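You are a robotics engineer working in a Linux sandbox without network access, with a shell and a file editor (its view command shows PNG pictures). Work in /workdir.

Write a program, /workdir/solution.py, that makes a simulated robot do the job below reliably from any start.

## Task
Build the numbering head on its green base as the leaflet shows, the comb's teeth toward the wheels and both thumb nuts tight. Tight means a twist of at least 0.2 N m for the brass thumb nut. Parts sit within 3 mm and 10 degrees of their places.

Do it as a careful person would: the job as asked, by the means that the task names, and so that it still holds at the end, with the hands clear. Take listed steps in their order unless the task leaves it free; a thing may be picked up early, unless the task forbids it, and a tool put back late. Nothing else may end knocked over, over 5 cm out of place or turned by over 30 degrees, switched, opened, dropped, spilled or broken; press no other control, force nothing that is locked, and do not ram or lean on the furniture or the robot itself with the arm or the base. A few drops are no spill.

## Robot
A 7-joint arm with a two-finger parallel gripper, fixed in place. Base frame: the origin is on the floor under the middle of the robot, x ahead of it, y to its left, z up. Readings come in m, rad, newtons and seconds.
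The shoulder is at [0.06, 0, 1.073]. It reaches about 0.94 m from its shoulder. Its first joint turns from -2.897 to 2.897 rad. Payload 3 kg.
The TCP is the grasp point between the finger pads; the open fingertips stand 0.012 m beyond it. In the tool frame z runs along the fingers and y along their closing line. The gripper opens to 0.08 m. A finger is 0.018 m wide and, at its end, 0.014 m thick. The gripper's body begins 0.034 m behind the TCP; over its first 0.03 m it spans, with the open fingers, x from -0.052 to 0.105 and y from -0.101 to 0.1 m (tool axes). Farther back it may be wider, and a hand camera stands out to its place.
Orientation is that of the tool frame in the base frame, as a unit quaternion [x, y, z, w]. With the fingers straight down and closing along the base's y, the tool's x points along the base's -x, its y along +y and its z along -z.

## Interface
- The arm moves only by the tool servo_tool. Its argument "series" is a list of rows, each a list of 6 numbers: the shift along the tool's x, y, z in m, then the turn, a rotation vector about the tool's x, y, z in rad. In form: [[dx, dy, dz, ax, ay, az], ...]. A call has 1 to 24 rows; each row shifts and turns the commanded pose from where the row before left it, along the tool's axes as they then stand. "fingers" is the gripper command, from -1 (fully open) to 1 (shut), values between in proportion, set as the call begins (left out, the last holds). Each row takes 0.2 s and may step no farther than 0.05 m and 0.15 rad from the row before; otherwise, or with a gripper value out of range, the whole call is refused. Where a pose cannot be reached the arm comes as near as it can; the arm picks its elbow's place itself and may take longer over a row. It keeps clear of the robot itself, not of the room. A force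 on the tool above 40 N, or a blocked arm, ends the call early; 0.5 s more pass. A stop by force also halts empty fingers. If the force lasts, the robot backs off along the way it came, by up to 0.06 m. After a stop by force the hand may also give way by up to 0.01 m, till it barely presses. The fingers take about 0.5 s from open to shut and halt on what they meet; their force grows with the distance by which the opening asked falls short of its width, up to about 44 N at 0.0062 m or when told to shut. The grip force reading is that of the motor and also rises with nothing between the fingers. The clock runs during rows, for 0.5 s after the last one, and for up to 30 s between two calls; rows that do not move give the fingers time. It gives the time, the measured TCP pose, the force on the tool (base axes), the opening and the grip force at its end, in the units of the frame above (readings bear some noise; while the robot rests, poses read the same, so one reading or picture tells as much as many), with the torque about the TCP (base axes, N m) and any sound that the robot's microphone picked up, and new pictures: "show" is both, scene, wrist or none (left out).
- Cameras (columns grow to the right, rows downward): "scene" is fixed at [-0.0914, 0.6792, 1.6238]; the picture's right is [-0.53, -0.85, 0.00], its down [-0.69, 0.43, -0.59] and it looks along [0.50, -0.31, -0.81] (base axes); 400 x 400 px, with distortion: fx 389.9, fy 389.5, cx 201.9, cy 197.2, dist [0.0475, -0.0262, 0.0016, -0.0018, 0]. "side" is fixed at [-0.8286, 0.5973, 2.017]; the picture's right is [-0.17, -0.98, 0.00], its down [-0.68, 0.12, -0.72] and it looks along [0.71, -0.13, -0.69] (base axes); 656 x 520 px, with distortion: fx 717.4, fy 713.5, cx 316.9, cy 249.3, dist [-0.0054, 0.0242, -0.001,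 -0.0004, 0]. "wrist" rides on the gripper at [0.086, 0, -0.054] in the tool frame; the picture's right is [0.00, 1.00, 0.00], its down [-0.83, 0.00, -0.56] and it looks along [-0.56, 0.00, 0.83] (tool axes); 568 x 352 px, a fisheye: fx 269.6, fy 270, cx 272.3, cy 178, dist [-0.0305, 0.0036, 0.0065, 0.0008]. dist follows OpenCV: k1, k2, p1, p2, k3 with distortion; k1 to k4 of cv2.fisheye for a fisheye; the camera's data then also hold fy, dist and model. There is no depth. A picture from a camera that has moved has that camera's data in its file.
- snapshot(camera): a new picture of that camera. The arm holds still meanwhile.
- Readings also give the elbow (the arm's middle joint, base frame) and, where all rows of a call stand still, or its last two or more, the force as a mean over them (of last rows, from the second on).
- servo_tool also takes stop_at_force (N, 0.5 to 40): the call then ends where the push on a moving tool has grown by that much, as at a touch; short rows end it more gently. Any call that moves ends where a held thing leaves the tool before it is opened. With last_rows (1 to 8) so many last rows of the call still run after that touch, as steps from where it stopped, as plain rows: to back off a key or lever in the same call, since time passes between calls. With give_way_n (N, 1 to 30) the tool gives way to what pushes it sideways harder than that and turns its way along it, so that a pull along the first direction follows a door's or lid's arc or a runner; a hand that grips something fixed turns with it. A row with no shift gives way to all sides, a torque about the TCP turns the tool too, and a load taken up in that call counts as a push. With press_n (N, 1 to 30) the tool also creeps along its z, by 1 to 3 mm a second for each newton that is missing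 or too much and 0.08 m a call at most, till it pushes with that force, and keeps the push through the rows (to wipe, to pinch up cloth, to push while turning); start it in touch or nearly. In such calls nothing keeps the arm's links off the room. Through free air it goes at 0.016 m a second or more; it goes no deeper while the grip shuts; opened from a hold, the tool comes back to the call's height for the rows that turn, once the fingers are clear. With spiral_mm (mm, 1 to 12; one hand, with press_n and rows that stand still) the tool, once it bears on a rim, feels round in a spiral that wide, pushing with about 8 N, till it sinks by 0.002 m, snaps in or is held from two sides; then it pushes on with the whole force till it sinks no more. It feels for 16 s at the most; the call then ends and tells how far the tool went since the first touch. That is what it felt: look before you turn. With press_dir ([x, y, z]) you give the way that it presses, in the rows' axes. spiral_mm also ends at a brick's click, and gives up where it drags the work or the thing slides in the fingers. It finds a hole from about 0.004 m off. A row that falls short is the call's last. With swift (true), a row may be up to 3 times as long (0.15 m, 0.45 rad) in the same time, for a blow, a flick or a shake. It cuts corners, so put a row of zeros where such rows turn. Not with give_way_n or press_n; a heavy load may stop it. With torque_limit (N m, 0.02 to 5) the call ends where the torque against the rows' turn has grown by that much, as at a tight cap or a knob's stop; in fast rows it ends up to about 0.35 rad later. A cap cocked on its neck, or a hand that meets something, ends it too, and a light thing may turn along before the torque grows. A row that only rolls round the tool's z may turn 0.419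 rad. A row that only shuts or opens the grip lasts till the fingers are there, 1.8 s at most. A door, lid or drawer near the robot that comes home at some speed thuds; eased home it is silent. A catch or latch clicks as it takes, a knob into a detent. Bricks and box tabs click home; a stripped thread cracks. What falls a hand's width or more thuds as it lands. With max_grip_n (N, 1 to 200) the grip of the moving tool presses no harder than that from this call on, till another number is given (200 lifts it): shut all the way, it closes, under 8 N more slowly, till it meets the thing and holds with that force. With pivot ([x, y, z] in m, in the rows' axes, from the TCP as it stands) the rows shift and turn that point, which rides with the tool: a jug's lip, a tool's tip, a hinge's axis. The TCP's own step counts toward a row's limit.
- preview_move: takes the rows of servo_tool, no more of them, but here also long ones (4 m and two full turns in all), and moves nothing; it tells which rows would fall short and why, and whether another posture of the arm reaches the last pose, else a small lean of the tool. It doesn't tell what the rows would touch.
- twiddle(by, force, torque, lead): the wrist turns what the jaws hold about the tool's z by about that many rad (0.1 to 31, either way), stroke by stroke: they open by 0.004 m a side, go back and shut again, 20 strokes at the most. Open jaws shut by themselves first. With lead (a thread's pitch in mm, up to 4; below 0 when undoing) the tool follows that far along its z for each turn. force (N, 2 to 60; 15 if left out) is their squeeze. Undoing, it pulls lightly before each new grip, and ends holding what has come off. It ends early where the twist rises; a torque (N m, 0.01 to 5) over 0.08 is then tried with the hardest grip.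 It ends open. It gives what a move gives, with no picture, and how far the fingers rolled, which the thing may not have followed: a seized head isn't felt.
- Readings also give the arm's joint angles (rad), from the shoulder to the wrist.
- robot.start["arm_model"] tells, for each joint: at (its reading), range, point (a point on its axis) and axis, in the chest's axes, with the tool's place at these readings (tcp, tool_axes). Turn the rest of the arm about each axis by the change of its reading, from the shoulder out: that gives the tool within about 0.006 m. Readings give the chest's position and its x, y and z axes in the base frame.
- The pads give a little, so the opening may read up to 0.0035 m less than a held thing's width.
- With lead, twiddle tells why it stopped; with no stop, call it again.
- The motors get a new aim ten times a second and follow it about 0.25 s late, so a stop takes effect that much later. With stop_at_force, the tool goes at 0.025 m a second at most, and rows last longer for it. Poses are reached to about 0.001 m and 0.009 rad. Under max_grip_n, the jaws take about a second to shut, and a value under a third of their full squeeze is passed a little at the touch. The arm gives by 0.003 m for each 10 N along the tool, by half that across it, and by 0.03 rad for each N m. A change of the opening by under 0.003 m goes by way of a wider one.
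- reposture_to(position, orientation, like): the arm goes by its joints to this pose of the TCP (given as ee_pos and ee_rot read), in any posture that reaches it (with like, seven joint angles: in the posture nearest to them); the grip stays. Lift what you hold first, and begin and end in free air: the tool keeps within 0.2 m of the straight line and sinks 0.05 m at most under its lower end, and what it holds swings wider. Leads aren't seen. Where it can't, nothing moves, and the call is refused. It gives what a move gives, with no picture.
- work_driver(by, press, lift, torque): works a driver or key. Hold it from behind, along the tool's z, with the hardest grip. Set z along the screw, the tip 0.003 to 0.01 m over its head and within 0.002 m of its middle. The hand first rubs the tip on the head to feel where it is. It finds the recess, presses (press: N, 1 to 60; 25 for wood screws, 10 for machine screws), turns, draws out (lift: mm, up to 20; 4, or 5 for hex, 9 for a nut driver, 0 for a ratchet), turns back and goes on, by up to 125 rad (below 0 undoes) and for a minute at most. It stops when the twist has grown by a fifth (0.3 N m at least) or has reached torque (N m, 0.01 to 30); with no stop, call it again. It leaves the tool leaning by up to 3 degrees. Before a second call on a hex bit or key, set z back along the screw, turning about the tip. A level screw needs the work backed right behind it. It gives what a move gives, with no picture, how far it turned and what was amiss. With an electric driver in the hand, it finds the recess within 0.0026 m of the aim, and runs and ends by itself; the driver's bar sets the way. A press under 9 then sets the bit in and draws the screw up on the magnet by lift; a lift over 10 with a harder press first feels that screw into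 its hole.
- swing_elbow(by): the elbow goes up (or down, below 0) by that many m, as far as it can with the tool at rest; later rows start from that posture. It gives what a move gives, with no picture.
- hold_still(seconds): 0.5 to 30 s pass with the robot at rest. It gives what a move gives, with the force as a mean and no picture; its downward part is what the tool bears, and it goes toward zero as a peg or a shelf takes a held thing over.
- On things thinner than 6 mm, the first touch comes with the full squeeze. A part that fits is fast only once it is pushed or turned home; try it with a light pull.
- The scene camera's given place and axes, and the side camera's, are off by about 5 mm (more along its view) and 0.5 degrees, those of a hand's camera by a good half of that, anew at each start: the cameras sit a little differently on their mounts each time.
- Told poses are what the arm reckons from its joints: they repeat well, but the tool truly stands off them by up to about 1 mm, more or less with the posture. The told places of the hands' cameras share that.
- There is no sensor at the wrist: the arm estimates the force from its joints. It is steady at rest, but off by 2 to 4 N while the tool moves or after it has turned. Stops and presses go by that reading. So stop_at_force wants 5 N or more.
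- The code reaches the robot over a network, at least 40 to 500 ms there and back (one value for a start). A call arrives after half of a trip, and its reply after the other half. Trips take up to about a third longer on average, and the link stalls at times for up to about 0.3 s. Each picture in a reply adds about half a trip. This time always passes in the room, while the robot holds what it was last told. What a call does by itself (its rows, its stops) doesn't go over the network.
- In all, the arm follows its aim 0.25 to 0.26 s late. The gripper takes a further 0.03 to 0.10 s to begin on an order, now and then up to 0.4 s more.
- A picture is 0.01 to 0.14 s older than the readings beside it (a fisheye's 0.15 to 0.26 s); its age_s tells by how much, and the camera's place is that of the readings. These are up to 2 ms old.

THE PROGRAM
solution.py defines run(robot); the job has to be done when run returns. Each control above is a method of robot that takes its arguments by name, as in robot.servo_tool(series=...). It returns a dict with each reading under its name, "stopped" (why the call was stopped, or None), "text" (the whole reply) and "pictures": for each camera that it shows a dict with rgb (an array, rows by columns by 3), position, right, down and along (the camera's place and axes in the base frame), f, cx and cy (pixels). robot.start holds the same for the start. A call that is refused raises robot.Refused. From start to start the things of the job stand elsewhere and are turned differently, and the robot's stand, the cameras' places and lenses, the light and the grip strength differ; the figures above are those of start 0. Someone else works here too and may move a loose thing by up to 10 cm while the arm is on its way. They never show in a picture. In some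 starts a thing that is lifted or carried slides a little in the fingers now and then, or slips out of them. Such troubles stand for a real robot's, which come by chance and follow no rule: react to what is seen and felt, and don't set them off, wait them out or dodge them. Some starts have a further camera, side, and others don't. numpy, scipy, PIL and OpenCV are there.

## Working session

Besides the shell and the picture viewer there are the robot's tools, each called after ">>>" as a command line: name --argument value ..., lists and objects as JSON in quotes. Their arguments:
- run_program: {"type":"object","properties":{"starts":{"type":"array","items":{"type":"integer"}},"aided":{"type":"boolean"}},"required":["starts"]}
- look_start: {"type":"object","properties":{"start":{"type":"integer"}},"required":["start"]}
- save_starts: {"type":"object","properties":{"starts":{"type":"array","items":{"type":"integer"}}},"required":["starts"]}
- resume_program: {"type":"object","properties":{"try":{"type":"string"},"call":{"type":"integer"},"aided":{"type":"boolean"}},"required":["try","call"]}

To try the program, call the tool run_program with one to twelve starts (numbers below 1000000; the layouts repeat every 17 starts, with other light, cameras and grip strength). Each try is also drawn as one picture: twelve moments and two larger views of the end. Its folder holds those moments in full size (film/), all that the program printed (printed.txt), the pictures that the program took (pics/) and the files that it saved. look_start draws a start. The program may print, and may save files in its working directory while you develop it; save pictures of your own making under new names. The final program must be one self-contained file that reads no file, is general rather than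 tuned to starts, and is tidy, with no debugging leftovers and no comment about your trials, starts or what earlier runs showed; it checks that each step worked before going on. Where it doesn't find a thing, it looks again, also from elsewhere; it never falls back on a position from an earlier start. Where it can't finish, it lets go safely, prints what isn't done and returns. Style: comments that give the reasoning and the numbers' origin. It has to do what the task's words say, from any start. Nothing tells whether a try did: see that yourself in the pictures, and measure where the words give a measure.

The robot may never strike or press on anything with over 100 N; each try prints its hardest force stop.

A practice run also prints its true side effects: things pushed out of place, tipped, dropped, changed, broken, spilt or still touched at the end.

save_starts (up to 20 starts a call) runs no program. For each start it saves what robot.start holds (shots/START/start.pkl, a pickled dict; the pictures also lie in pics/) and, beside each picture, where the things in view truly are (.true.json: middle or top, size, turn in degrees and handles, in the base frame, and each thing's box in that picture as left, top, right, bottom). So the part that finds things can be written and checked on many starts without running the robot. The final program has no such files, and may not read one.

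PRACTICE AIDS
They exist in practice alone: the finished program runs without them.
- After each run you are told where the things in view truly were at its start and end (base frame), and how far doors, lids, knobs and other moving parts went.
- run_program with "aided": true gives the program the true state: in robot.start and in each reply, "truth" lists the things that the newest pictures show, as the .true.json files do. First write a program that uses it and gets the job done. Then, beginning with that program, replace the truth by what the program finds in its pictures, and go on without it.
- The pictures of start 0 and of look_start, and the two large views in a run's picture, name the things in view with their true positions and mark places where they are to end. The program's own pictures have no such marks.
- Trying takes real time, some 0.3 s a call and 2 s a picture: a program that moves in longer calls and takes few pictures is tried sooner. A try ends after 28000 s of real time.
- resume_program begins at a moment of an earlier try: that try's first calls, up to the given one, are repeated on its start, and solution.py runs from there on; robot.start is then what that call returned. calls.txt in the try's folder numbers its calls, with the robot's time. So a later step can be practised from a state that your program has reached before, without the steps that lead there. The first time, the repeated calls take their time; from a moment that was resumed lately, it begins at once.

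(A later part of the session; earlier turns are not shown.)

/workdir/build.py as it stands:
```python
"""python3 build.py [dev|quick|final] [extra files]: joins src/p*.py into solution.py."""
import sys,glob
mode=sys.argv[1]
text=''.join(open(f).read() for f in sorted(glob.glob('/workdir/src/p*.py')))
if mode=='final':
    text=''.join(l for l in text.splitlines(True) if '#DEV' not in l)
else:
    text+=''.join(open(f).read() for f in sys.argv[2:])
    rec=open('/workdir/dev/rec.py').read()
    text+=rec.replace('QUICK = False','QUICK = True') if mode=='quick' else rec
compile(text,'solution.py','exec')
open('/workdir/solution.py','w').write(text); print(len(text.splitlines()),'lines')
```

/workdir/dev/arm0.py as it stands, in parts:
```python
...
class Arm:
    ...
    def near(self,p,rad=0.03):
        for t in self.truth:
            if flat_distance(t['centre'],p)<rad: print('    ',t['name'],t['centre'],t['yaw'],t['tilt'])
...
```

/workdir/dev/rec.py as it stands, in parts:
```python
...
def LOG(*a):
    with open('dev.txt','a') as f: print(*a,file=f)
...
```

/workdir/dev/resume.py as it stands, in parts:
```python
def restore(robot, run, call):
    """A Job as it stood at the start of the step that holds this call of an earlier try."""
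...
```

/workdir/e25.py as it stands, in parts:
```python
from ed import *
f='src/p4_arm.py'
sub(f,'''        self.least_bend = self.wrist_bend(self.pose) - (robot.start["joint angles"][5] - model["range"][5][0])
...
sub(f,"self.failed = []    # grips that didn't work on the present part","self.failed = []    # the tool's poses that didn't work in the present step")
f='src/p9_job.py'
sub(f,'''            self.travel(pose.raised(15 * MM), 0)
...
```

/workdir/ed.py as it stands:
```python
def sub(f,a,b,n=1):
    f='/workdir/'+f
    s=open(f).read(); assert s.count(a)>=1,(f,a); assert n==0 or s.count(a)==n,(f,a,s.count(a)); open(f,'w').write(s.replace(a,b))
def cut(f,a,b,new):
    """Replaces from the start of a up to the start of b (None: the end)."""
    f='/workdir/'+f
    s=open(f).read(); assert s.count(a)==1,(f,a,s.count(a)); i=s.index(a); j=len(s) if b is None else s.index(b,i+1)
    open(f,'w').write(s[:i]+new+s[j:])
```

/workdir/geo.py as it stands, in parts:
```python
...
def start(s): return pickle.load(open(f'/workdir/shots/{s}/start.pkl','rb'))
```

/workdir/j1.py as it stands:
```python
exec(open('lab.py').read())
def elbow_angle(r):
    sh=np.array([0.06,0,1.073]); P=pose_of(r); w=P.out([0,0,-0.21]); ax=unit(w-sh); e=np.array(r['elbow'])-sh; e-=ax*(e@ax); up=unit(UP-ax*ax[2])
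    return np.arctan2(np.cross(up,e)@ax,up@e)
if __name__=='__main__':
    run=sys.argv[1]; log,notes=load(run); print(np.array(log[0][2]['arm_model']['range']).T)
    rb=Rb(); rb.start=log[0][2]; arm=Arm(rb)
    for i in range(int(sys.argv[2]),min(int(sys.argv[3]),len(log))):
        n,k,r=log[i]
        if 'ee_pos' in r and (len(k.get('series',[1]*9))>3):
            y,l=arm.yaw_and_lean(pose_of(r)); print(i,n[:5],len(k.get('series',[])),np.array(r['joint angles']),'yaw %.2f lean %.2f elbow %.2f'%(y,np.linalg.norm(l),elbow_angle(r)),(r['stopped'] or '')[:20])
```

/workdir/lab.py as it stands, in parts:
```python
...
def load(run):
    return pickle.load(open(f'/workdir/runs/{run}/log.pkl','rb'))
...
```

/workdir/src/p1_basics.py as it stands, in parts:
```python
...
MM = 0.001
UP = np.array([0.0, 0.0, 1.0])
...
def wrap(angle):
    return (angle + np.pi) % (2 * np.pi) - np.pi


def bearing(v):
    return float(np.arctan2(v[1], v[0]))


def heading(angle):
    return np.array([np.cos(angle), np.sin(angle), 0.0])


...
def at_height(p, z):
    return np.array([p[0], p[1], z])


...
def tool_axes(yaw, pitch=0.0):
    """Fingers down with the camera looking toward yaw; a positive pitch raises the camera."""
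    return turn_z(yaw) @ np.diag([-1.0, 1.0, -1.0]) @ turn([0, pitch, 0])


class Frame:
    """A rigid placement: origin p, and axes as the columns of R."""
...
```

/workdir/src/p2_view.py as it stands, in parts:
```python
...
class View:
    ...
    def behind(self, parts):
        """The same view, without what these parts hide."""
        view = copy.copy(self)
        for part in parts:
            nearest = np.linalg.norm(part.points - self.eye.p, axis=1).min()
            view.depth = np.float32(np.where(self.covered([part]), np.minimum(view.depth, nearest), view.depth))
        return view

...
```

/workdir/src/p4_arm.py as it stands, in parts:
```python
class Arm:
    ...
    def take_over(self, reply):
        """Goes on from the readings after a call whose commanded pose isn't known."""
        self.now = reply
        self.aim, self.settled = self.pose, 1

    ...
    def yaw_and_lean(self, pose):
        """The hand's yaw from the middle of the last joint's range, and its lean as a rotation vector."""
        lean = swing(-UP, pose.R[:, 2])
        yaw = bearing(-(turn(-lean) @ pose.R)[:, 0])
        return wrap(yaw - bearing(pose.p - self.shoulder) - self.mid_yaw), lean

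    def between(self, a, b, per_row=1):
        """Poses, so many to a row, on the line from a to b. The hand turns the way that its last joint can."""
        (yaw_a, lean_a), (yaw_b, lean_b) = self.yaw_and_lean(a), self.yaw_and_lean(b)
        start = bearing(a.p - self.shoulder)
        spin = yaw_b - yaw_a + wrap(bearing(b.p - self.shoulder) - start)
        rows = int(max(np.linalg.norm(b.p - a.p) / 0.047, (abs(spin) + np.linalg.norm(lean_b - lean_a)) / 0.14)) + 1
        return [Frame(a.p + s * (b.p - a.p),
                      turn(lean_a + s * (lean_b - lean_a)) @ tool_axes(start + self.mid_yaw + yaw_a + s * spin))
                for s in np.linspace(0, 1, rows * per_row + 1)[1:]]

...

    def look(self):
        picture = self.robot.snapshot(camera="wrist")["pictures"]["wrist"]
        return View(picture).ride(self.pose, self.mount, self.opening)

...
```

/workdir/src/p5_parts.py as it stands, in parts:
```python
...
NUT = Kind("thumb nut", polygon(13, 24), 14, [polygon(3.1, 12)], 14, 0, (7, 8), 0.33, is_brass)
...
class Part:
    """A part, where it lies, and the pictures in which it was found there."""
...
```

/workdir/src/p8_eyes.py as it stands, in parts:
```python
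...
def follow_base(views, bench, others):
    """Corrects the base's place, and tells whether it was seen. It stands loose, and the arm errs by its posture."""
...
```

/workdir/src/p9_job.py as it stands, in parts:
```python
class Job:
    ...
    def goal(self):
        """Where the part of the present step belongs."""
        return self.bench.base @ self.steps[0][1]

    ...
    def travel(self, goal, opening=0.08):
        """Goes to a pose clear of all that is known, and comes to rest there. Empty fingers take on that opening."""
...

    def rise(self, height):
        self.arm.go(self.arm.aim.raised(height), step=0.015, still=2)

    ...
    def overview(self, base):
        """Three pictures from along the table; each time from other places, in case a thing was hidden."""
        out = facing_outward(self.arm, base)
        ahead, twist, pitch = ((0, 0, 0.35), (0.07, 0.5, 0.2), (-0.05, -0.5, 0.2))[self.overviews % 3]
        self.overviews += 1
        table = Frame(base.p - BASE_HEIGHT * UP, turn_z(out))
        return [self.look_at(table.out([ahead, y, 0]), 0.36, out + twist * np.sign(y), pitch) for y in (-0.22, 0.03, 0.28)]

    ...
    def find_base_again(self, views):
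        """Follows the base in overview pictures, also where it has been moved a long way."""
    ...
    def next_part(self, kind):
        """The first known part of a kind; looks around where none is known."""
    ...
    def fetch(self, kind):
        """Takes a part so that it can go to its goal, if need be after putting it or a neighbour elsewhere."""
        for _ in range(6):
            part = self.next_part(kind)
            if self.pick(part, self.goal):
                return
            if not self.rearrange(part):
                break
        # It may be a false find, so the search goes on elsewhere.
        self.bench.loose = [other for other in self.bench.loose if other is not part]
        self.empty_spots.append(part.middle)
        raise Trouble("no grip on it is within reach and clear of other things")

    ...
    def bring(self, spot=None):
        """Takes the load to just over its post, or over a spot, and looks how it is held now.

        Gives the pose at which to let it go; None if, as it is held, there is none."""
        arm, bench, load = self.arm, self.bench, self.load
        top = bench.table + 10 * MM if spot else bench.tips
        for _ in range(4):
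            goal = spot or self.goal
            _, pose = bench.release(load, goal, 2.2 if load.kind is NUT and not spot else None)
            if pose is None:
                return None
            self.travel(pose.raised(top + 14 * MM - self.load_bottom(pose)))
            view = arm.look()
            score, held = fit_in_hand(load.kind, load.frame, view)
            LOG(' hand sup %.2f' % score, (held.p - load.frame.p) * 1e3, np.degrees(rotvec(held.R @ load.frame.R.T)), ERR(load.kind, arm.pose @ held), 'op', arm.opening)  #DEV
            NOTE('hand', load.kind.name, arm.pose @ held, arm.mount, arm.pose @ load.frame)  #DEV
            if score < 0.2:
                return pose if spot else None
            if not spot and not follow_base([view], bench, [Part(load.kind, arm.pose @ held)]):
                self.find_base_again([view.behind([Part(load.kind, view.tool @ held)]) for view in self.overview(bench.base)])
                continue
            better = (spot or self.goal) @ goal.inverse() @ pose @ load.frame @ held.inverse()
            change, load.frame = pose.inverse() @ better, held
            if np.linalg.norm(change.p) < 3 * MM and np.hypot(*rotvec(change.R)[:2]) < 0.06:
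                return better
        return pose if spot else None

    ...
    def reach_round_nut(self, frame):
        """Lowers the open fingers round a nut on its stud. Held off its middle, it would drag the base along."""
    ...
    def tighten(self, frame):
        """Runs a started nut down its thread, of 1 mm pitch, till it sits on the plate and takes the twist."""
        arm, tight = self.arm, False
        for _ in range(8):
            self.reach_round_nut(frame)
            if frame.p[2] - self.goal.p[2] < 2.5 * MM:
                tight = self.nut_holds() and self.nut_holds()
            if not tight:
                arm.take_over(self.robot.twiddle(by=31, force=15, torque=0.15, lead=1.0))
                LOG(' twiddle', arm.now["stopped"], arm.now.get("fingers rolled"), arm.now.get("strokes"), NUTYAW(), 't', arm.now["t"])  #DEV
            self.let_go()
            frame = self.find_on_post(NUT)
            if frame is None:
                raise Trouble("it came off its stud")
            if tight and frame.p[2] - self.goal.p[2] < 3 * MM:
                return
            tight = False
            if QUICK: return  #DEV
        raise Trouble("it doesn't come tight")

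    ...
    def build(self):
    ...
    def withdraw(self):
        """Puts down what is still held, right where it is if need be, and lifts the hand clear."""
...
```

```bash
cd /workdir && python3 - <<'EOF'
from ed import *
sub('src/p4_arm.py','''        """Poses, so many to a row, on the line from a to b. The hand turns the way that its last joint can."""
        (yaw_a, lean_a), (yaw_b, lean_b) = self.yaw_and_lean(a), self.yaw_and_lean(b)
''','''        """Poses, so many to a row, on the line from the present pose a to b.

        The hand turns the way that its last joint can; that joint's reading tells which end of its range is near."""
        (yaw_a, lean_a), (yaw_b, lean_b) = self.yaw_and_lean(a), self.yaw_and_lean(b)
        by_joint = -self.now["joint angles"][6] - self.mid_yaw
        yaw_a = by_joint + wrap(yaw_a - by_joint)
''')
sub('src/p4_arm.py','''    def look(self):
''','''    def is_wound_up(self):
        """Long turns let the joints that roll the upper arm and the forearm drift, till the others run out of range."""
        return max(abs(self.now["joint angles"][i]) for i in (2, 4)) > 1.2

    def unwind(self, pose):
        """Goes by the joints to a pose with the fingers down, in the plain posture that the arm started in."""
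        like = [bearing(pose.p - self.shoulder), 0, 0, self.robot.start["joint angles"][3], 0, self.robot.start["joint angles"][5], 0]
        with contextlib.suppress(self.robot.Refused):
            self.take_over(self.robot.reposture_to(position=pose.p.tolist(), like=like,
                                                   orientation=Rotation.from_matrix(pose.R).as_quat().tolist()))
        LOG('  unwound', self.now["joint angles"], self.now["stopped"], self.now["t"])  #DEV

    def look(self):
''')
sub('src/p9_job.py','''    def rise(self, height):
''','''    def straighten(self):
        """Unwinds the arm if need be, 0.1 m higher than the leaflet and where the upper arm is about upright."""
        arm, way = self.arm, bearing(self.bench.base.p - self.arm.shoulder)
        if arm.is_wound_up():
            LOG('  wound up', arm.now["joint angles"], arm.now["t"])  #DEV
            pose = Frame(at_height(arm.shoulder + 0.55 * heading(way), self.bench.table + 0.39), tool_axes(way))
            with contextlib.suppress(Trouble):
                self.travel(pose)
            if np.linalg.norm(arm.pose.p - pose.p) < 0.02:
                arm.unwind(pose)

    def rise(self, height):
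''')
sub('src/p9_job.py','''            part = self.next_part(kind)
            if self.pick''','''            self.straighten()
            part = self.next_part(kind)
            if self.pick''')
sub('src/p9_job.py','''            self.reach_round_nut(frame)
''','''            self.straighten()
            self.reach_round_nut(frame)
''')
sub('src/p9_job.py','''        top = bench.table + 10 * MM if spot else bench.tips
''','''        top, base_known = bench.table + 10 * MM if spot else bench.tips, bool(spot)
''')
sub('src/p9_job.py','''            if not spot and not follow_base([view], bench, [Part(load.kind, arm.pose @ held)]):
                self.find_base_again([view.behind([Part(load.kind, view.tool @ held)]) for view in self.overview(bench.base)])
                continue
''','''            if not spot and not follow_base([view], bench, [Part(load.kind, arm.pose @ held)]) and not base_known:
                self.find_base_again([view.behind([Part(load.kind, view.tool @ held)]) for view in self.overview(bench.base)])
                base_known = True
                continue
''')
EOF
grep -n "reach_round_nut" -A8 src/p9_job.py | head -24
cat > dev/t11.py <<'EOF'


# Test: goes on with the whole job from the start of a step of an earlier try.
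import glob as _glob
def run(robot):
    hits = []
    for f in sorted(_glob.glob('/workdir/runs/*/log.pkl')):
        name = f.split('/')[-2]
        if name[:3] not in RESUMED: continue
        log, notes = _pickle.load(open(f, 'rb'))
        hits += [(abs(c[2]['t'] - robot.start['t']) / 3 + 1e3 * np.linalg.norm(np.subtract(c[2]['ee_pos'], robot.start['ee_pos'])), name, i) for i, c in enumerate(log) if 'ee_pos' in c[2]]
    _, name, call = min(hits); print('resumed', min(hits))
    job = restore(robot, name, call + 1)
    REC.base = job.bench.base.p
    try:
        job.build()
    except (Trouble, Lost) as e: print('FAILED', e)
    job.withdraw()
RESUMED = ('026',)
EOF
python3 build.py dev dev/resume.py dev/t11.py; grep -n "STEP 1[45]" runs/026_start180/dev.txt; sed -n 219,224p runs/026_start180/calls.txt | cut -c1-100
```

```text
437:    def reach_round_nut(self, frame):
438-        """Lowers the open fingers round a nut on its stud. Held off its middle, it would drag the base along."""
439-        arm = self.arm
440-        # From this yaw the last joint has room for a half turn.
441-        R = tool_axes(bearing(frame.p - arm.shoulder) + arm.mid_yaw + 0.4)
442-        self.travel(Frame(at_height(frame.p, max(arm.aim.p[2], frame.p[2] + 20 * MM)), R), NUT.width + RELEASE)
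443-        if not arm.go(Frame(frame.p + MM * UP, R), step=0.005, stop_at_force=9):
444-            raise Trouble("the fingers met something on the way down")
445-
--
466:            self.reach_round_nut(frame)
467-            if frame.p[2] - self.goal.p[2] < 2.5 * MM:
468-                tight = self.nut_holds() and self.nut_holds()
469-            if not tight:
470-                arm.take_over(self.robot.twiddle(by=31, force=15, torque=0.15, lead=1.0))
471-                LOG(' twiddle', arm.now["stopped"], arm.now.get("fingers rolled"), arm.now.get("strokes"), NUTYAW(), 't', arm.now["t"])  #DEV
472-            self.let_go()
473-            frame = self.find_on_post(NUT)
474-            if frame is None:
1891 lines
143:STEP 14 top plate call 222
151:STEP 15 thumb nut call 234
219 406.2 s servo_tool
220 407.5 s servo_tool
221 409.5 s servo_tool
222 409.7 s snapshot
223 415.5 s servo_tool
224 415.7 s snapshot
```

```bash
cd /workdir && python3 - <<'EOF'
from ed import *
sub('src/p9_job.py','Frame(at_height(frame.p, max(arm.aim.p[2], frame.p[2] + 20 * MM)), R), NUT.width','Frame(frame.p + 25 * MM * UP, R), NUT.width')
EOF
python3 build.py dev dev/resume.py dev/t11.py
```

```text
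1891 lines
```

>>> resume_program --try "026_start180" --call 221 --aided true

```text
start 180: the program ran to its end; ended at 863 s after 122 calls; force stops 0; side effects: none; picture: runs/027_start180/film.png
truly, at the start (base frame, m): black ratchet middle [0.296, 0.221, 0.763], turned -45.0 degrees; steel number wheel middle [0.061, 0.582, 0.765], turned -74.0 degrees; black ratchet middle [0.34, 0.175, 0.763], turned -32.0 degrees; steel number wheel middle [0.08, 0.515, 0.765], turned -2.0 degrees; black ratchet middle [0.385, 0.129, 0.763], turned -19.0 degrees; steel number wheel middle [0.1, 0.448, 0.765], turned 70.0 degrees; black ratchet middle [0.341, 0.266, 0.763], turned -6.0 degrees; steel number wheel middle [0.128, 0.602, 0.765], turned 142.0 degrees; black ratchet middle [0.386, 0.22, 0.763], turned 7.0 degrees; steel number wheel middle [0.167, 0.467, 0.765], turned -146.0 degrees; brass letter wheel middle [0.148, 0.535, 0.765], turned -74.0 degrees; blue pawl comb middle [0.391, 0.67, 0.775], turned -137.0 degrees; brass sleeve middle [0.338, 0.523, 0.775], turned -47.0 degrees; red top plate middle [0.546, 0.324, 0.759], turned -69.0 degrees; brass thumb nut middle [0.611, 0.155, 0.747], turned -98.0 degrees; brass thumb nut middle [0.546, 0.141, 0.747], turned 80.0 degrees
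truly, at the end (base frame, m): black ratchet middle [0.365, 0.394, 0.772], turned -17.0 degrees; steel number wheel middle [0.365, 0.394, 0.814], turned -69.0 degrees; black ratchet middle [0.365, 0.394, 0.784], turned 19.0 degrees; steel number wheel middle [0.366, 0.394, 0.802], turned 3.0 degrees; black ratchet middle [0.366, 0.395, 0.796], turned 49.0 degrees; steel number wheel middle [0.366, 0.393, 0.778], turned 71.0 degrees; black ratchet middle [0.365, 0.394, 0.808], turned 22.0 degrees; steel number wheel middle [0.366, 0.394, 0.826], turned 127.0 degrees; black ratchet middle [0.365, 0.394, 0.82], turned 55.0 degrees; steel number wheel middle [0.366, 0.394, 0.79], turned -145.0 degrees; brass letter wheel middle [0.365, 0.394, 0.833], turned -73.0 degrees; blue pawl comb middle [0.339, 0.42, 0.805], turned -45.0 degrees; brass sleeve middle [0.396, 0.364, 0.805], turned 12.0 degrees; red top plate middle [0.366, 0.394, 0.843], turned -45.0 degrees; brass thumb nut middle [0.335, 0.424, 0.853], turned 74.0 degrees; brass thumb nut middle [0.396, 0.364, 0.853], turned -110.0 degrees
resumed (np.float64(0.24494897427829085), '026_start180', 221)
```

```bash
cd /workdir && grep -v "twist \|short stopped in row .: the force" runs/027_start180/dev.txt | cut -c1-170; python3 j1.py 027_start180 0 12
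```

```text
STEP 14 top plate call 0
  wound up [-1.686, -0.689, 2.515, 1.623, 0.377, 1.777, -3.245] 409.5
  unwound [0.817, -0.03, 0.093, 1.953, 0.003, 1.22, 0.0] None 421.0
 hover top plate sup 0.82 [-0.6   0.28  0.57] err [-0.2  0.6 -0.4] tilt 0 dyaw 0
 pick top plate yaw 0.56 pitch 0.00 roll 0.00 spare 198 open 0.052 pinch [0. 0. 6.] call 5
 hand sup 0.78 [ 0.03  0.27 -0.03] [ 0.   -0.04 -0.03] err [-0.2  0.1  0.1] tilt 0 dyaw 0 op 0.0319
  base sup 0.83 [-0.07  0.15  0.12] -0.2
 thread True depth 8.2 drop 6 F [0.3, 2.2, -0.9] yaw 0.66
  base sup 0.82 [0.01 0.08 0.1 ] -0.1
 seat sup 0.73 [-0.27  0.56  1.12] True err [-0.4 -0.   0.1] tilt 0 dyaw 180 t 438.8
STEP 15 thumb nut call 15
 hover thumb nut sup 0.54 [-0.69  0.54  0.46] err [-0.4  0.  -0.7] tilt 0
 pick thumb nut yaw -0.81 pitch 0.00 roll 0.00 spare 272 open 0.0459 pinch [0. 0. 8.] call 17
 hand sup 0.70 [ 1.05  0.27 -1.35] [ 0.01 -0.7  -0.  ] err [1.  0.5 1.1] tilt 1 op 0.0245
  base sup 0.69 [0.08 0.15 0.74] -0.1
 thread False depth -0.6 drop 2 F [0.3, 0.4, 0.7] yaw 2.31
  turned, sank 0.9 caught True rose 0.0 [-0.1, 0.9, -0.2]
  base sup 0.66 [ 0.45 -0.82  0.54] -0.1
 seat sup 0.56 [-0.23 -0.51  7.18] True err [0.  0.2 0.1] tilt 0 t 473.3
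 twiddle None 18.675 7 [(0.856, 58.0)] t 542.9
  base sup 0.78 [-0.11  0.33  0.61] -0.1
 seat sup 0.68 [-0.15  0.38  5.16] True err [-0.1  0.7  1.1] tilt 0 t 546.1
  base sup 0.77 [ 0.67 -0.34  0.66] 0.0
 seat sup 0.48 [ 0.19 -1.2   1.82] True err [-0.  -0.1  0.8] tilt 0 t 616.5
  base sup 0.70 [-0.2   0.87  0.44] -0.3
 seat sup 0.48 [ 0.39 -0.44  0.79] True err [-0.5  0.7 -0.2] tilt 0 t 649.0
STEP 16 thumb nut call 68
 hover thumb nut sup 0.55 [-0.7   0.42  0.45] err [-0.4 -0.4 -0.6] tilt 0
 pick thumb nut yaw -0.80 pitch 0.00 roll 0.00 spare 208 open 0.0461 pinch [0. 0. 8.] call 70
 hand sup 0.85 [ 1.07  0.19 -1.58] [ 0.01 -0.68  0.  ] err [0.6 0.2 1.1] tilt 0 op 0.0247
  base sup 0.59 [-0.84  0.75  0.25] 0.4
 thread False depth -0.2 drop 2 F [3.5, 0.2, -0.6] yaw 2.14
  turned, sank 0.9 caught True rose 0.0 [3.6, -0.2, 0.2]
  base sup 0.58 [-1.07 -1.47  0.1 ] -0.1
 seat sup 0.50 [-0.35 -0.13  6.16] True err [ 0.4 -0.5 -0.9] tilt 0 t 683.9
 twiddle None 18.675 7 [(0.856, -113.0)] t 752.9
  base sup 0.70 [0.08 0.77 0.51] -0.1
 seat sup 0.48 [-0.29  0.3   3.91] True err [-0.1 -0.5 -0.1] tilt 0 t 756.1
  base sup 0.70 [ 1.1  -0.97  0.14] -0.1
 seat sup 0.42 [-0.12 -0.58  0.87] True err [ 0.1  0.1 -0.2] tilt 0 t 826.7
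  base sup 0.78 [-0.19  1.07  0.58] 0.5
 seat sup 0.57 [ 0.09 -0.46  1.67] True err [0.4 0.1 0.6] tilt 0 t 860.0
END t 862.8 cpu 3
[[-2.86 -1.73 -2.86  0.1  -2.86 -0.58 -3.65]
 [ 2.86  1.73  2.86  3.04  2.86  3.12  2.08]]
0 start 0 [ 0.58 -0.24  0.02  2.45  0.01  0.94  0.59] yaw -1.39 lean 0.00 elbow -0.01 
1 servo 24 [-0.87 -0.37  1.64  1.9   0.36  1.38 -0.79] yaw -0.26 lean 0.14 elbow -0.40 
2 servo 7 [-0.71 -0.47  1.42  1.93  0.48  1.33 -0.35] yaw -0.78 lean 0.01 elbow -0.53 
3 repos 0 [ 0.82 -0.03  0.09  1.95  0.    1.22  0.  ] yaw -0.79 lean 0.00 elbow -0.00 
4 servo 13 [ 0.59  0.57 -0.    2.07  0.01  0.5  -1.36] yaw 0.57 lean 0.00 elbow -0.00 
6 servo 9 [ 0.59  0.63 -0.01  2.06 -0.    0.45 -1.35] yaw 0.57 lean 0.00 elbow -0.00 
9 servo 11 [ 0.73  0.19  0.18  2.4  -0.08  0.55 -1.39] yaw 0.67 lean 0.01 elbow 0.04 
```

```bash
cd /workdir && python3 - <<'EOF'
from ed import *
sub('src/p9_job.py','''            if frame.p[2] - self.goal.p[2] < 2.5 * MM:
                tight = self''','''            # Seen from above, a seated nut seems up to 2 mm too high.
            if frame.p[2] - self.goal.p[2] < 3 * MM:
                tight = self''')
sub('src/p9_job.py','if tight and frame.p[2] - self.goal.p[2] < 3 * MM:','if tight and frame.p[2] - self.goal.p[2] < 3.5 * MM:')
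EOF
python3 build.py dev
```

```text
1849 lines
```

>>> run_program --starts '[171,172,173,174,175,176,177,178]' --aided true

```text
start 171: the program ran to its end; ended at 835 s after 304 calls; force stops 0; side effects: none; picture: runs/028_start171/film.png
truly, at the start (base frame, m): black ratchet middle [0.356, 0.367, 0.763], turned -55.0 degrees; steel number wheel middle [0.07, 0.82, 0.765], turned -76.0 degrees; black ratchet middle [0.393, 0.315, 0.763], turned -42.0 degrees; steel number wheel middle [0.088, 0.752, 0.765], turned -4.0 degrees; black ratchet middle [0.43, 0.262, 0.763], turned -29.0 degrees; steel number wheel middle [0.105, 0.684, 0.765], turned 68.0 degrees; black ratchet middle [0.409, 0.404, 0.763], turned -16.0 degrees; steel number wheel middle [0.138, 0.837, 0.765], turned 140.0 degrees; black ratchet middle [0.446, 0.352, 0.763], turned -3.0 degrees; steel number wheel middle [0.173, 0.701, 0.765], turned -148.0 degrees; brass letter wheel middle [0.155, 0.769, 0.765], turned -76.0 degrees; blue pawl comb middle [0.423, 0.623, 0.775], turned 56.0 degrees; brass sleeve middle [0.231, 0.51, 0.775], turned -111.0 degrees; red top plate middle [0.528, 0.437, 0.759], turned -42.0 degrees; brass thumb nut middle [0.631, 0.477, 0.747], turned -35.0 degrees; brass thumb nut middle [0.486, 0.596, 0.747], turned 133.0 degrees
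truly, at the end (base frame, m): black ratchet middle [0.331, 0.571, 0.796], turned -17.0 degrees; steel number wheel middle [0.331, 0.571, 0.814], turned -61.0 degrees; black ratchet middle [0.332, 0.572, 0.784], turned -18.0 degrees; steel number wheel middle [0.331, 0.571, 0.802], turned -4.0 degrees; black ratchet middle [0.331, 0.571, 0.772], turned 16.0 degrees; steel number wheel middle [0.331, 0.571, 0.778], turned 68.0 degrees; black ratchet middle [0.331, 0.572, 0.82], turned 19.0 degrees; steel number wheel middle [0.331, 0.571, 0.826], turned 170.0 degrees; black ratchet middle [0.331, 0.571, 0.808], turned 55.0 degrees; steel number wheel middle [0.331, 0.572, 0.79], turned -147.0 degrees; brass letter wheel middle [0.331, 0.571, 0.833], turned -90.0 degrees; blue pawl comb middle [0.305, 0.598, 0.805], turned -45.0 degrees; brass sleeve middle [0.362, 0.542, 0.805], turned -81.0 degrees; red top plate middle [0.331, 0.572, 0.843], turned 135.0 degrees; brass thumb nut middle [0.301, 0.602, 0.853], turned 118.0 degrees; brass thumb nut middle [0.361, 0.541, 0.853], turned -103.0 degrees
The numbering head is built and both thumb nuts are tight.

start 172: the program ran to its end; ended at 819 s after 358 calls; force stops 0; side effects: none; picture: runs/028_start172/film.png
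truly, at the start (base frame, m): black ratchet middle [0.53, 0.225, 0.763], turned -24.0 degrees; steel number wheel middle [0.257, 0.595, 0.765], turned -47.0 degrees; black ratchet middle [0.589, 0.198, 0.763], turned -11.0 degrees; steel number wheel middle [0.305, 0.544, 0.765], turned 25.0 degrees; black ratchet middle [0.647, 0.172, 0.763], turned 2.0 degrees; steel number wheel middle [0.353, 0.493, 0.765], turned 97.0 degrees; black ratchet middle [0.557, 0.283, 0.763], turned 15.0 degrees; steel number wheel middle [0.308, 0.643, 0.765], turned 169.0 degrees; black ratchet middle [0.615, 0.257, 0.763], turned 28.0 degrees; steel number wheel middle [0.404, 0.541, 0.765], turned -119.0 degrees; brass letter wheel middle [0.356, 0.592, 0.765], turned -47.0 degrees; blue pawl comb middle [0.159, 0.6, 0.775], turned -13.0 degrees; brass sleeve middle [0.474, 0.602, 0.775], turned 5.0 degrees; red top plate middle [0.692, 0.377, 0.759], turned -32.0 degrees; brass thumb nut middle [0.775, 0.403, 0.747], turned 156.0 degrees; brass thumb nut middle [0.695, 0.101, 0.747], turned 21.0 degrees
truly, at the end (base frame, m): black ratchet middle [0.508, 0.465, 0.772], turned 49.0 degrees; steel number wheel middle [0.508, 0.466, 0.802], turned -17.0 degrees; black ratchet middle [0.508, 0.465, 0.784], turned 49.0 degrees; steel number wheel middle [0.508, 0.465, 0.79], turned 26.0 degrees; black ratchet middle [0.508, 0.466, 0.82], turned -20.0 degrees; steel number wheel middle [0.508, 0.465, 0.778], turned 97.0 degrees; black ratchet middle [0.508, 0.465, 0.796], turned -18.0 degrees; steel number wheel middle [0.508, 0.466, 0.826], turned 169.0 degrees; black ratchet middle [0.508, 0.466, 0.808], turned 85.0 degrees; steel number wheel middle [0.508, 0.466, 0.814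], turned -43.0 degrees; brass letter wheel middle [0.508, 0.466, 0.833], turned -17.0 degrees; blue pawl comb middle [0.482, 0.492, 0.805], turned -45.0 degrees; brass sleeve middle [0.539, 0.435, 0.805], turned -71.0 degrees; red top plate middle [0.508, 0.465, 0.843], turned 135.0 degrees; brass thumb nut middle [0.477, 0.496, 0.853], turned -10.0 degrees; brass thumb nut middle [0.538, 0.435, 0.853], turned -156.0 degrees
steel wheel: it is no longer where it was
thumb nut: it is no longer where it was
The numbering head is built and both thumb nuts are tight.

start 173: the program ran to its end; ended at 911 s after 316 calls; force stops 0; side effects: none; picture: runs/028_start173/film.png
truly, at the start (base frame, m): black ratchet middle [0.491, 0.319, 0.763], turned -45.0 degrees; steel number wheel middle [0.192, 0.772, 0.765], turned -51.0 degrees; black ratchet middle [0.537, 0.274, 0.763], turned -32.0 degrees; steel number wheel middle [0.236, 0.717, 0.765], turned 21.0 degrees; black ratchet middle [0.582, 0.228, 0.763], turned -19.0 degrees; steel number wheel middle [0.28, 0.662, 0.765], turned 93.0 degrees; black ratchet middle [0.536, 0.364, 0.763], turned -6.0 degrees; steel number wheel middle [0.247, 0.815, 0.765], turned 165.0 degrees; black ratchet middle [0.582, 0.319, 0.763], turned 7.0 degrees; steel number wheel middle [0.335, 0.706, 0.765], turned -123.0 degrees; brass letter wheel middle [0.291, 0.761, 0.765], turned -51.0 degrees; blue pawl comb middle [0.48, 0.657, 0.775], turned 142.0 degrees; brass sleeve middle [0.113, 0.714, 0.775], turned -13.0 degrees; red top plate middle [0.653, 0.401, 0.759], turned -29.0 degrees; brass thumb nut middle [0.528, 0.158, 0.747], turned -17.0 degrees; brass thumb nut middle [0.818, 0.392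, 0.747], turned -128.0 degrees
truly, at the end (base frame, m): black ratchet middle [0.437, 0.536, 0.772], turned 13.0 degrees; steel number wheel middle [0.437, 0.535, 0.814], turned -36.0 degrees; black ratchet middle [0.437, 0.536, 0.784], turned 19.0 degrees; steel number wheel middle [0.438, 0.536, 0.79], turned 21.0 degrees; black ratchet middle [0.437, 0.535, 0.796], turned 48.0 degrees; steel number wheel middle [0.437, 0.535, 0.778], turned 92.0 degrees; black ratchet middle [0.437, 0.535, 0.808], turned 55.0 degrees; steel number wheel middle [0.437, 0.535, 0.826], turned 180.0 degrees; black ratchet middle [0.437, 0.535, 0.82], turned 55.0 degrees; steel number wheel middle [0.437, 0.535, 0.802], turned -124.0 degrees; brass letter wheel middle [0.437, 0.535, 0.834], turned -51.0 degrees; blue pawl comb middle [0.411, 0.563, 0.805], turned -46.0 degrees; brass sleeve middle [0.468, 0.505, 0.805], turned 0.0 degrees; red top plate middle [0.437, 0.536, 0.843], turned 135.0 degrees; brass thumb nut middle [0.467, 0.505, 0.853], turned 170.0 degrees; brass thumb nut middle [0.407, 0.566, 0.853], turned 36.0 degrees
The numbering head is built and both thumb nuts are tight.

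start 174: the program ran to its end; ended at 849 s after 339 calls; force stops 1, the hardest at 40 N; side effects: none; picture: runs/028_start174/film.png
truly, at the start (base frame, m): black ratchet middle [0.53, 0.256, 0.763], turned -24.0 degrees; steel number wheel middle [0.279, 0.747, 0.765], turned -73.0 degrees; black ratchet middle [0.589, 0.23, 0.763], turned -11.0 degrees; steel number wheel middle [0.299, 0.68, 0.765], turned -1.0 degrees; black ratchet middle [0.647, 0.204, 0.763], turned 2.0 degrees; steel number wheel middle [0.32, 0.614, 0.765], turned 71.0 degrees; black ratchet middle [0.556, 0.314, 0.763], turned 15.0 degrees; steel number wheel middle [0.345, 0.768, 0.765], turned 143.0 degrees; black ratchet middle [0.614, 0.289, 0.763], turned 28.0 degrees; steel number wheel middle [0.387, 0.634, 0.765], turned -145.0 degrees; brass letter wheel middle [0.366, 0.701, 0.765], turned -73.0 degrees; blue pawl comb middle [0.529, 0.607, 0.775], turned -51.0 degrees; brass sleeve middle [0.159, 0.612, 0.775], turned 44.0 degrees; red top plate middle [0.662, 0.423, 0.759], turned -47.0 degrees; brass thumb nut middle [0.707, 0.465, 0.747], turned 163.0 degrees; brass thumb nut middle [0.793, 0.431, 0.747], turned 75.0 degrees
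truly, at the end (base frame, m): black ratchet middle [0.467, 0.497, 0.772], turned 15.0 degrees; steel number wheel middle [0.467, 0.497, 0.814], turned -76.0 degrees; black ratchet middle [0.467, 0.497, 0.784], turned 45.0 degrees; steel number wheel middle [0.467, 0.497, 0.802], turned -3.0 degrees; black ratchet middle [0.467, 0.497, 0.808], turned 52.0 degrees; steel number wheel middle [0.467, 0.498, 0.778], turned 81.0 degrees; black ratchet middle [0.467, 0.498, 0.796], turned 69.0 degrees; steel number wheel middle [0.467, 0.497, 0.826], turned 155.0 degrees; black ratchet middle [0.467, 0.497, 0.82], turned 82.0 degrees; steel number wheel middle [0.467, 0.497, 0.79], turned -136.0 degrees; brass letter wheel middle [0.467, 0.497, 0.833], turned -63.0 degrees; blue pawl comb middle [0.444, 0.526, 0.805], turned -50.0 degrees; brass sleeve middle [0.494, 0.464, 0.805], turned 70.0 degrees; red top plate middle [0.467, 0.498, 0.843], turned 130.0 degrees; brass thumb nut middle [0.495, 0.464, 0.853], turned -41.0 degrees; brass thumb nut middle [0.44, 0.53, 0.853], turned -103.0 degrees
The numbering head is built and both thumb nuts are tight.

start 175: the program ran to its end; ended at 794 s after 296 calls; force stops 0; side effects: none; picture: runs/028_start175/film.png
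truly, at the start (base frame, m): black ratchet middle [0.372, 0.334, 0.763], turned -49.0 degrees; steel number wheel middle [0.022, 0.629, 0.765], turned -22.0 degrees; black ratchet middle [0.414, 0.286, 0.763], turned -36.0 degrees; steel number wheel middle [0.087, 0.603, 0.765], turned 50.0 degrees; black ratchet middle [0.456, 0.238, 0.763], turned -23.0 degrees; steel number wheel middle [0.152, 0.577, 0.765], turned 122.0 degrees; black ratchet middle [0.42, 0.376, 0.763], turned -10.0 degrees; steel number wheel middle [0.048, 0.694, 0.765], turned -166.0 degrees; black ratchet middle [0.462, 0.328, 0.763], turned 3.0 degrees; steel number wheel middle [0.178, 0.642, 0.765], turned -94.0 degrees; brass letter wheel middle [0.113, 0.668, 0.765], turned -22.0 degrees; blue pawl comb middle [0.374, 0.592, 0.775], turned -128.0 degrees; brass sleeve middle [0.305, 0.662, 0.775], turned 134.0 degrees; red top plate middle [0.551, 0.405, 0.759], turned -45.0 degrees; brass thumb nut middle [0.605, 0.241, 0.747], turned 39.0 degrees; brass thumb nut middle [0.646, 0.469, 0.747], turned -171.0 degrees
truly, at the end (base frame, m): black ratchet middle [0.33, 0.5, 0.784], turned -16.0 degrees; steel number wheel middle [0.331, 0.5, 0.802], turned -35.0 degrees; black ratchet middle [0.331, 0.5, 0.772], turned 20.0 degrees; steel number wheel middle [0.331, 0.5, 0.79], turned 21.0 degrees; black ratchet middle [0.331, 0.5, 0.796], turned 19.0 degrees; steel number wheel middle [0.33, 0.501, 0.778], turned 92.0 degrees; black ratchet middle [0.331, 0.501, 0.82], turned -26.0 degrees; steel number wheel middle [0.331, 0.5, 0.826], turned 164.0 degrees; black ratchet middle [0.331, 0.5, 0.808], turned 55.0 degrees; steel number wheel middle [0.331, 0.5, 0.814], turned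 -124.0 degrees; brass letter wheel middle [0.331, 0.5, 0.833], turned -33.0 degrees; blue pawl comb middle [0.304, 0.526, 0.805], turned -45.0 degrees; brass sleeve middle [0.361, 0.469, 0.805], turned -178.0 degrees; red top plate middle [0.331, 0.501, 0.843], turned 135.0 degrees; brass thumb nut middle [0.361, 0.47, 0.853], turned -144.0 degrees; brass thumb nut middle [0.301, 0.531, 0.853], turned -56.0 degrees
The numbering head is built and both thumb nuts are tight.

start 176: the program ran to its end; ended at 802 s after 298 calls; force stops 0; side effects: none; picture: runs/028_start176/film.png
truly, at the start (base frame, m): black ratchet middle [0.492, 0.289, 0.763], turned -48.0 degrees; steel number wheel middle [0.219, 0.695, 0.765], turned -51.0 degrees; black ratchet middle [0.535, 0.241, 0.763], turned -35.0 degrees; steel number wheel middle [0.263, 0.64, 0.765], turned 21.0 degrees; black ratchet middle [0.578, 0.194, 0.763], turned -22.0 degrees; steel number wheel middle [0.306, 0.585, 0.765], turned 93.0 degrees; black ratchet middle [0.539, 0.332, 0.763], turned -9.0 degrees; steel number wheel middle [0.274, 0.738, 0.765], turned 165.0 degrees; black ratchet middle [0.582, 0.284, 0.763], turned 4.0 degrees; steel number wheel middle [0.361, 0.629, 0.765], turned -123.0 degrees; brass letter wheel middle [0.317, 0.684, 0.765], turned -51.0 degrees; blue pawl comb middle [0.176, 0.754, 0.775], turned 12.0 degrees; brass sleeve middle [0.485, 0.633, 0.775], turned 87.0 degrees; red top plate middle [0.673, 0.386, 0.759], turned -78.0 degrees; brass thumb nut middle [0.54, 0.102, 0.747], turned -176.0 degrees; brass thumb nut middle [0.389, 0.239, 0.747], turned 159.0 degrees
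truly, at the end (base frame, m): black ratchet middle [0.437, 0.465, 0.772], turned 14.0 degrees; steel number wheel middle [0.437, 0.466, 0.814], turned -81.0 degrees; black ratchet middle [0.437, 0.466, 0.784], turned 20.0 degrees; steel number wheel middle [0.437, 0.465, 0.79], turned 21.0 degrees; black ratchet middle [0.437, 0.466, 0.796], turned 48.0 degrees; steel number wheel middle [0.437, 0.465, 0.778], turned 93.0 degrees; black ratchet middle [0.437, 0.466, 0.808], turned 49.0 degrees; steel number wheel middle [0.437, 0.466, 0.826], turned 112.0 degrees; black ratchet middle [0.437, 0.466, 0.82], turned 56.0 degrees; steel number wheel middle [0.437, 0.466, 0.802], turned -123.0 degrees; brass letter wheel middle [0.437, 0.466, 0.833], turned -51.0 degrees; blue pawl comb middle [0.411, 0.492, 0.805], turned -45.0 degrees; brass sleeve middle [0.468, 0.435, 0.805], turned 162.0 degrees; red top plate middle [0.437, 0.466, 0.843], turned -45.0 degrees; brass thumb nut middle [0.407, 0.496, 0.853], turned -24.0 degrees; brass thumb nut middle [0.467, 0.435, 0.853], turned -38.0 degrees
The numbering head is built and both thumb nuts are tight.

start 177: the program ran to its end; ended at 864 s after 388 calls; force stops 0; side effects: none; picture: runs/028_start177/film.png
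truly, at the start (base frame, m): black ratchet middle [0.403, -0.017, 0.763], turned -107.0 degrees; steel number wheel middle [0.486, 0.421, 0.765], turned -80.0 degrees; black ratchet middle [0.384, -0.079, 0.763], turned -94.0 degrees; steel number wheel middle [0.499, 0.352, 0.765], turned -8.0 degrees; black ratchet middle [0.365, -0.14, 0.763], turned -81.0 degrees; steel number wheel middle [0.511, 0.284, 0.765], turned 64.0 degrees; black ratchet middle [0.465, -0.037, 0.763], turned -68.0 degrees; steel number wheel middle [0.555, 0.434, 0.765], turned 136.0 degrees; black ratchet middle [0.445, -0.098, 0.763], turned -55.0 degrees; steel number wheel middle [0.58, 0.296, 0.765], turned -152.0 degrees; brass letter wheel middle [0.568, 0.365, 0.765], turned -80.0 degrees; blue pawl comb middle [0.711, 0.131, 0.775], turned -77.0 degrees; brass sleeve middle [0.394, 0.438, 0.775], turned -171.0 degrees; red top plate middle [0.579, -0.097, 0.759], turned -94.0 degrees; brass thumb nut middle [0.669, -0.055, 0.747], turned -89.0 degrees; brass thumb nut middle [0.48, -0.306, 0.747], turned -1.0 degrees
truly, at the end (base frame, m): black ratchet middle [0.539, 0.119, 0.796], turned -63.0 degrees; steel number wheel middle [0.538, 0.12, 0.814], turned 33.0 degrees; black ratchet middle [0.539, 0.12, 0.772], turned -31.0 degrees; steel number wheel middle [0.538, 0.119, 0.79], turned -23.0 degrees; black ratchet middle [0.539, 0.12, 0.784], turned -25.0 degrees; steel number wheel middle [0.538, 0.12, 0.778], turned 49.0 degrees; black ratchet middle [0.538, 0.12, 0.82], turned -32.0 degrees; steel number wheel middle [0.538, 0.119, 0.826], turned 136.0 degrees; black ratchet middle [0.538, 0.12, 0.808], turned -13.0 degrees; steel number wheel middle [0.538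, 0.12, 0.802], turned -166.0 degrees; brass letter wheel middle [0.538, 0.12, 0.833], turned -78.0 degrees; blue pawl comb middle [0.532, 0.163, 0.805], turned -180.0 degrees; brass sleeve middle [0.538, 0.077, 0.805], turned -171.0 degrees; red top plate middle [0.539, 0.12, 0.843], turned 90.0 degrees; brass thumb nut middle [0.538, 0.163, 0.853], turned 81.0 degrees; brass thumb nut middle [0.538, 0.077, 0.853], turned 170.0 degrees
steel wheel: it slipped out of the fingers
black ratchet: it slipped out of the fingers
comb: it has stuck above its seat
The numbering head is built and both thumb nuts are tight.

start 178: the program ran to its end; ended at 805 s after 345 calls; force stops 0; side effects: none; picture: runs/028_start178/film.png
truly, at the start (base frame, m): black ratchet middle [0.389, 0.228, 0.763], turned -48.0 degrees; steel number wheel middle [0.062, 0.616, 0.765], turned -55.0 degrees; black ratchet middle [0.431, 0.181, 0.763], turned -35.0 degrees; steel number wheel middle [0.103, 0.559, 0.765], turned 17.0 degrees; black ratchet middle [0.474, 0.133, 0.763], turned -22.0 degrees; steel number wheel middle [0.143, 0.502, 0.765], turned 89.0 degrees; black ratchet middle [0.436, 0.271, 0.763], turned -9.0 degrees; steel number wheel middle [0.119, 0.657, 0.765], turned 161.0 degrees; black ratchet middle [0.479, 0.224, 0.763], turned 4.0 degrees; steel number wheel middle [0.2, 0.542, 0.765], turned -127.0 degrees; brass letter wheel middle [0.16, 0.599, 0.765], turned -55.0 degrees; blue pawl comb middle [0.19, 0.717, 0.775], turned 170.0 degrees; brass sleeve middle [0.196, 0.412, 0.775], turned -3.0 degrees; red top plate middle [0.492, 0.367, 0.759], turned -59.0 degrees; brass thumb nut middle [0.333, 0.162, 0.747], turned -82.0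 degrees; brass thumb nut middle [0.649, 0.291, 0.747], turned 77.0 degrees
truly, at the end (base frame, m): black ratchet middle [0.331, 0.43, 0.772], turned 13.0 degrees; steel number wheel middle [0.33, 0.429, 0.814], turned -70.0 degrees; black ratchet middle [0.331, 0.43, 0.784], turned 19.0 degrees; steel number wheel middle [0.331, 0.43, 0.802], turned 2.0 degrees; black ratchet middle [0.331, 0.429, 0.796], turned 48.0 degrees; steel number wheel middle [0.331, 0.429, 0.778], turned 89.0 degrees; black ratchet middle [0.331, 0.429, 0.808], turned 49.0 degrees; steel number wheel middle [0.331, 0.429, 0.826], turned 161.0 degrees; black ratchet middle [0.331, 0.43, 0.82], turned -33.0 degrees; steel number wheel middle [0.33, 0.429, 0.79], turned -127.0 degrees; brass letter wheel middle [0.331, 0.429, 0.833], turned -55.0 degrees; blue pawl comb middle [0.305, 0.456, 0.805], turned -45.0 degrees; brass sleeve middle [0.362, 0.4, 0.805], turned 28.0 degrees; red top plate middle [0.331, 0.431, 0.843], turned 135.0 degrees; brass thumb nut middle [0.361, 0.399, 0.853], turned 79.0 degrees; brass thumb nut middle [0.301, 0.46, 0.853], turned -115.0 degrees
black ratchet: it slipped out of the fingers
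The numbering head is built and both thumb nuts are tight.
```

```bash
cd /workdir; ls; ls runs | tail -20; wc -l src/*
```

```text
bak
build.py
c1.py
c2.py
c3.py
c4.py
c5.py
cal9.pkl
cal_avg.pkl
cal_cam.pkl
cal_mix.pkl
cal_tcp.pkl
cal_x.pkl
d0.py
d1.py
d2.py
d3.py
d4.py
d5.py
d6.py
d7.py
d8.py
d9.py
dev
e1.py
e10.py
e11.py
e12.py
e13.py
e14.py
e15.py
e16.py
e17.py
e18.py
e19.py
e2.py
e20.py
e21.py
e22.py
e23.py
e24.py
e25.py
e3.py
e4.py
e5.py
e6.py
e7.py
e8.py
e9.py
ed.py
fallen.pkl
geo.py
j1.py
lab.py
lay.py
m1.py
m2.py
m2b.py
m3.py
m4.py
m5.py
o0.txt
o1.txt
o2.txt
o3.txt
pics
r1.py
r10.py
r11.py
r12.py
r2.py
r3.py
r4.py
r5.py
r6.py
r7.py
r8.py
r9.py
rows.pkl
runs
sheet.py
shots
solution.py
src
start0
t_base.py
v1.py
view
019_start136
020_start136
021_start136
022_start151
023_start146
024_start151
025_start136
026_start170
026_start180
026_start185
026_start186
027_start180
028_start171
028_start172
028_start173
028_start174
028_start175
028_start176
028_start177
028_start178
  112 src/p1_basics.py
  113 src/p2_view.py
  127 src/p3_shape.py
  127 src/p4_arm.py
  123 src/p5_parts.py
  152 src/p6_finding.py
   76 src/p6b_strays.py
  283 src/p7_bench.py
  101 src/p8_eyes.py
  581 src/p9_job.py
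 1795 total
```

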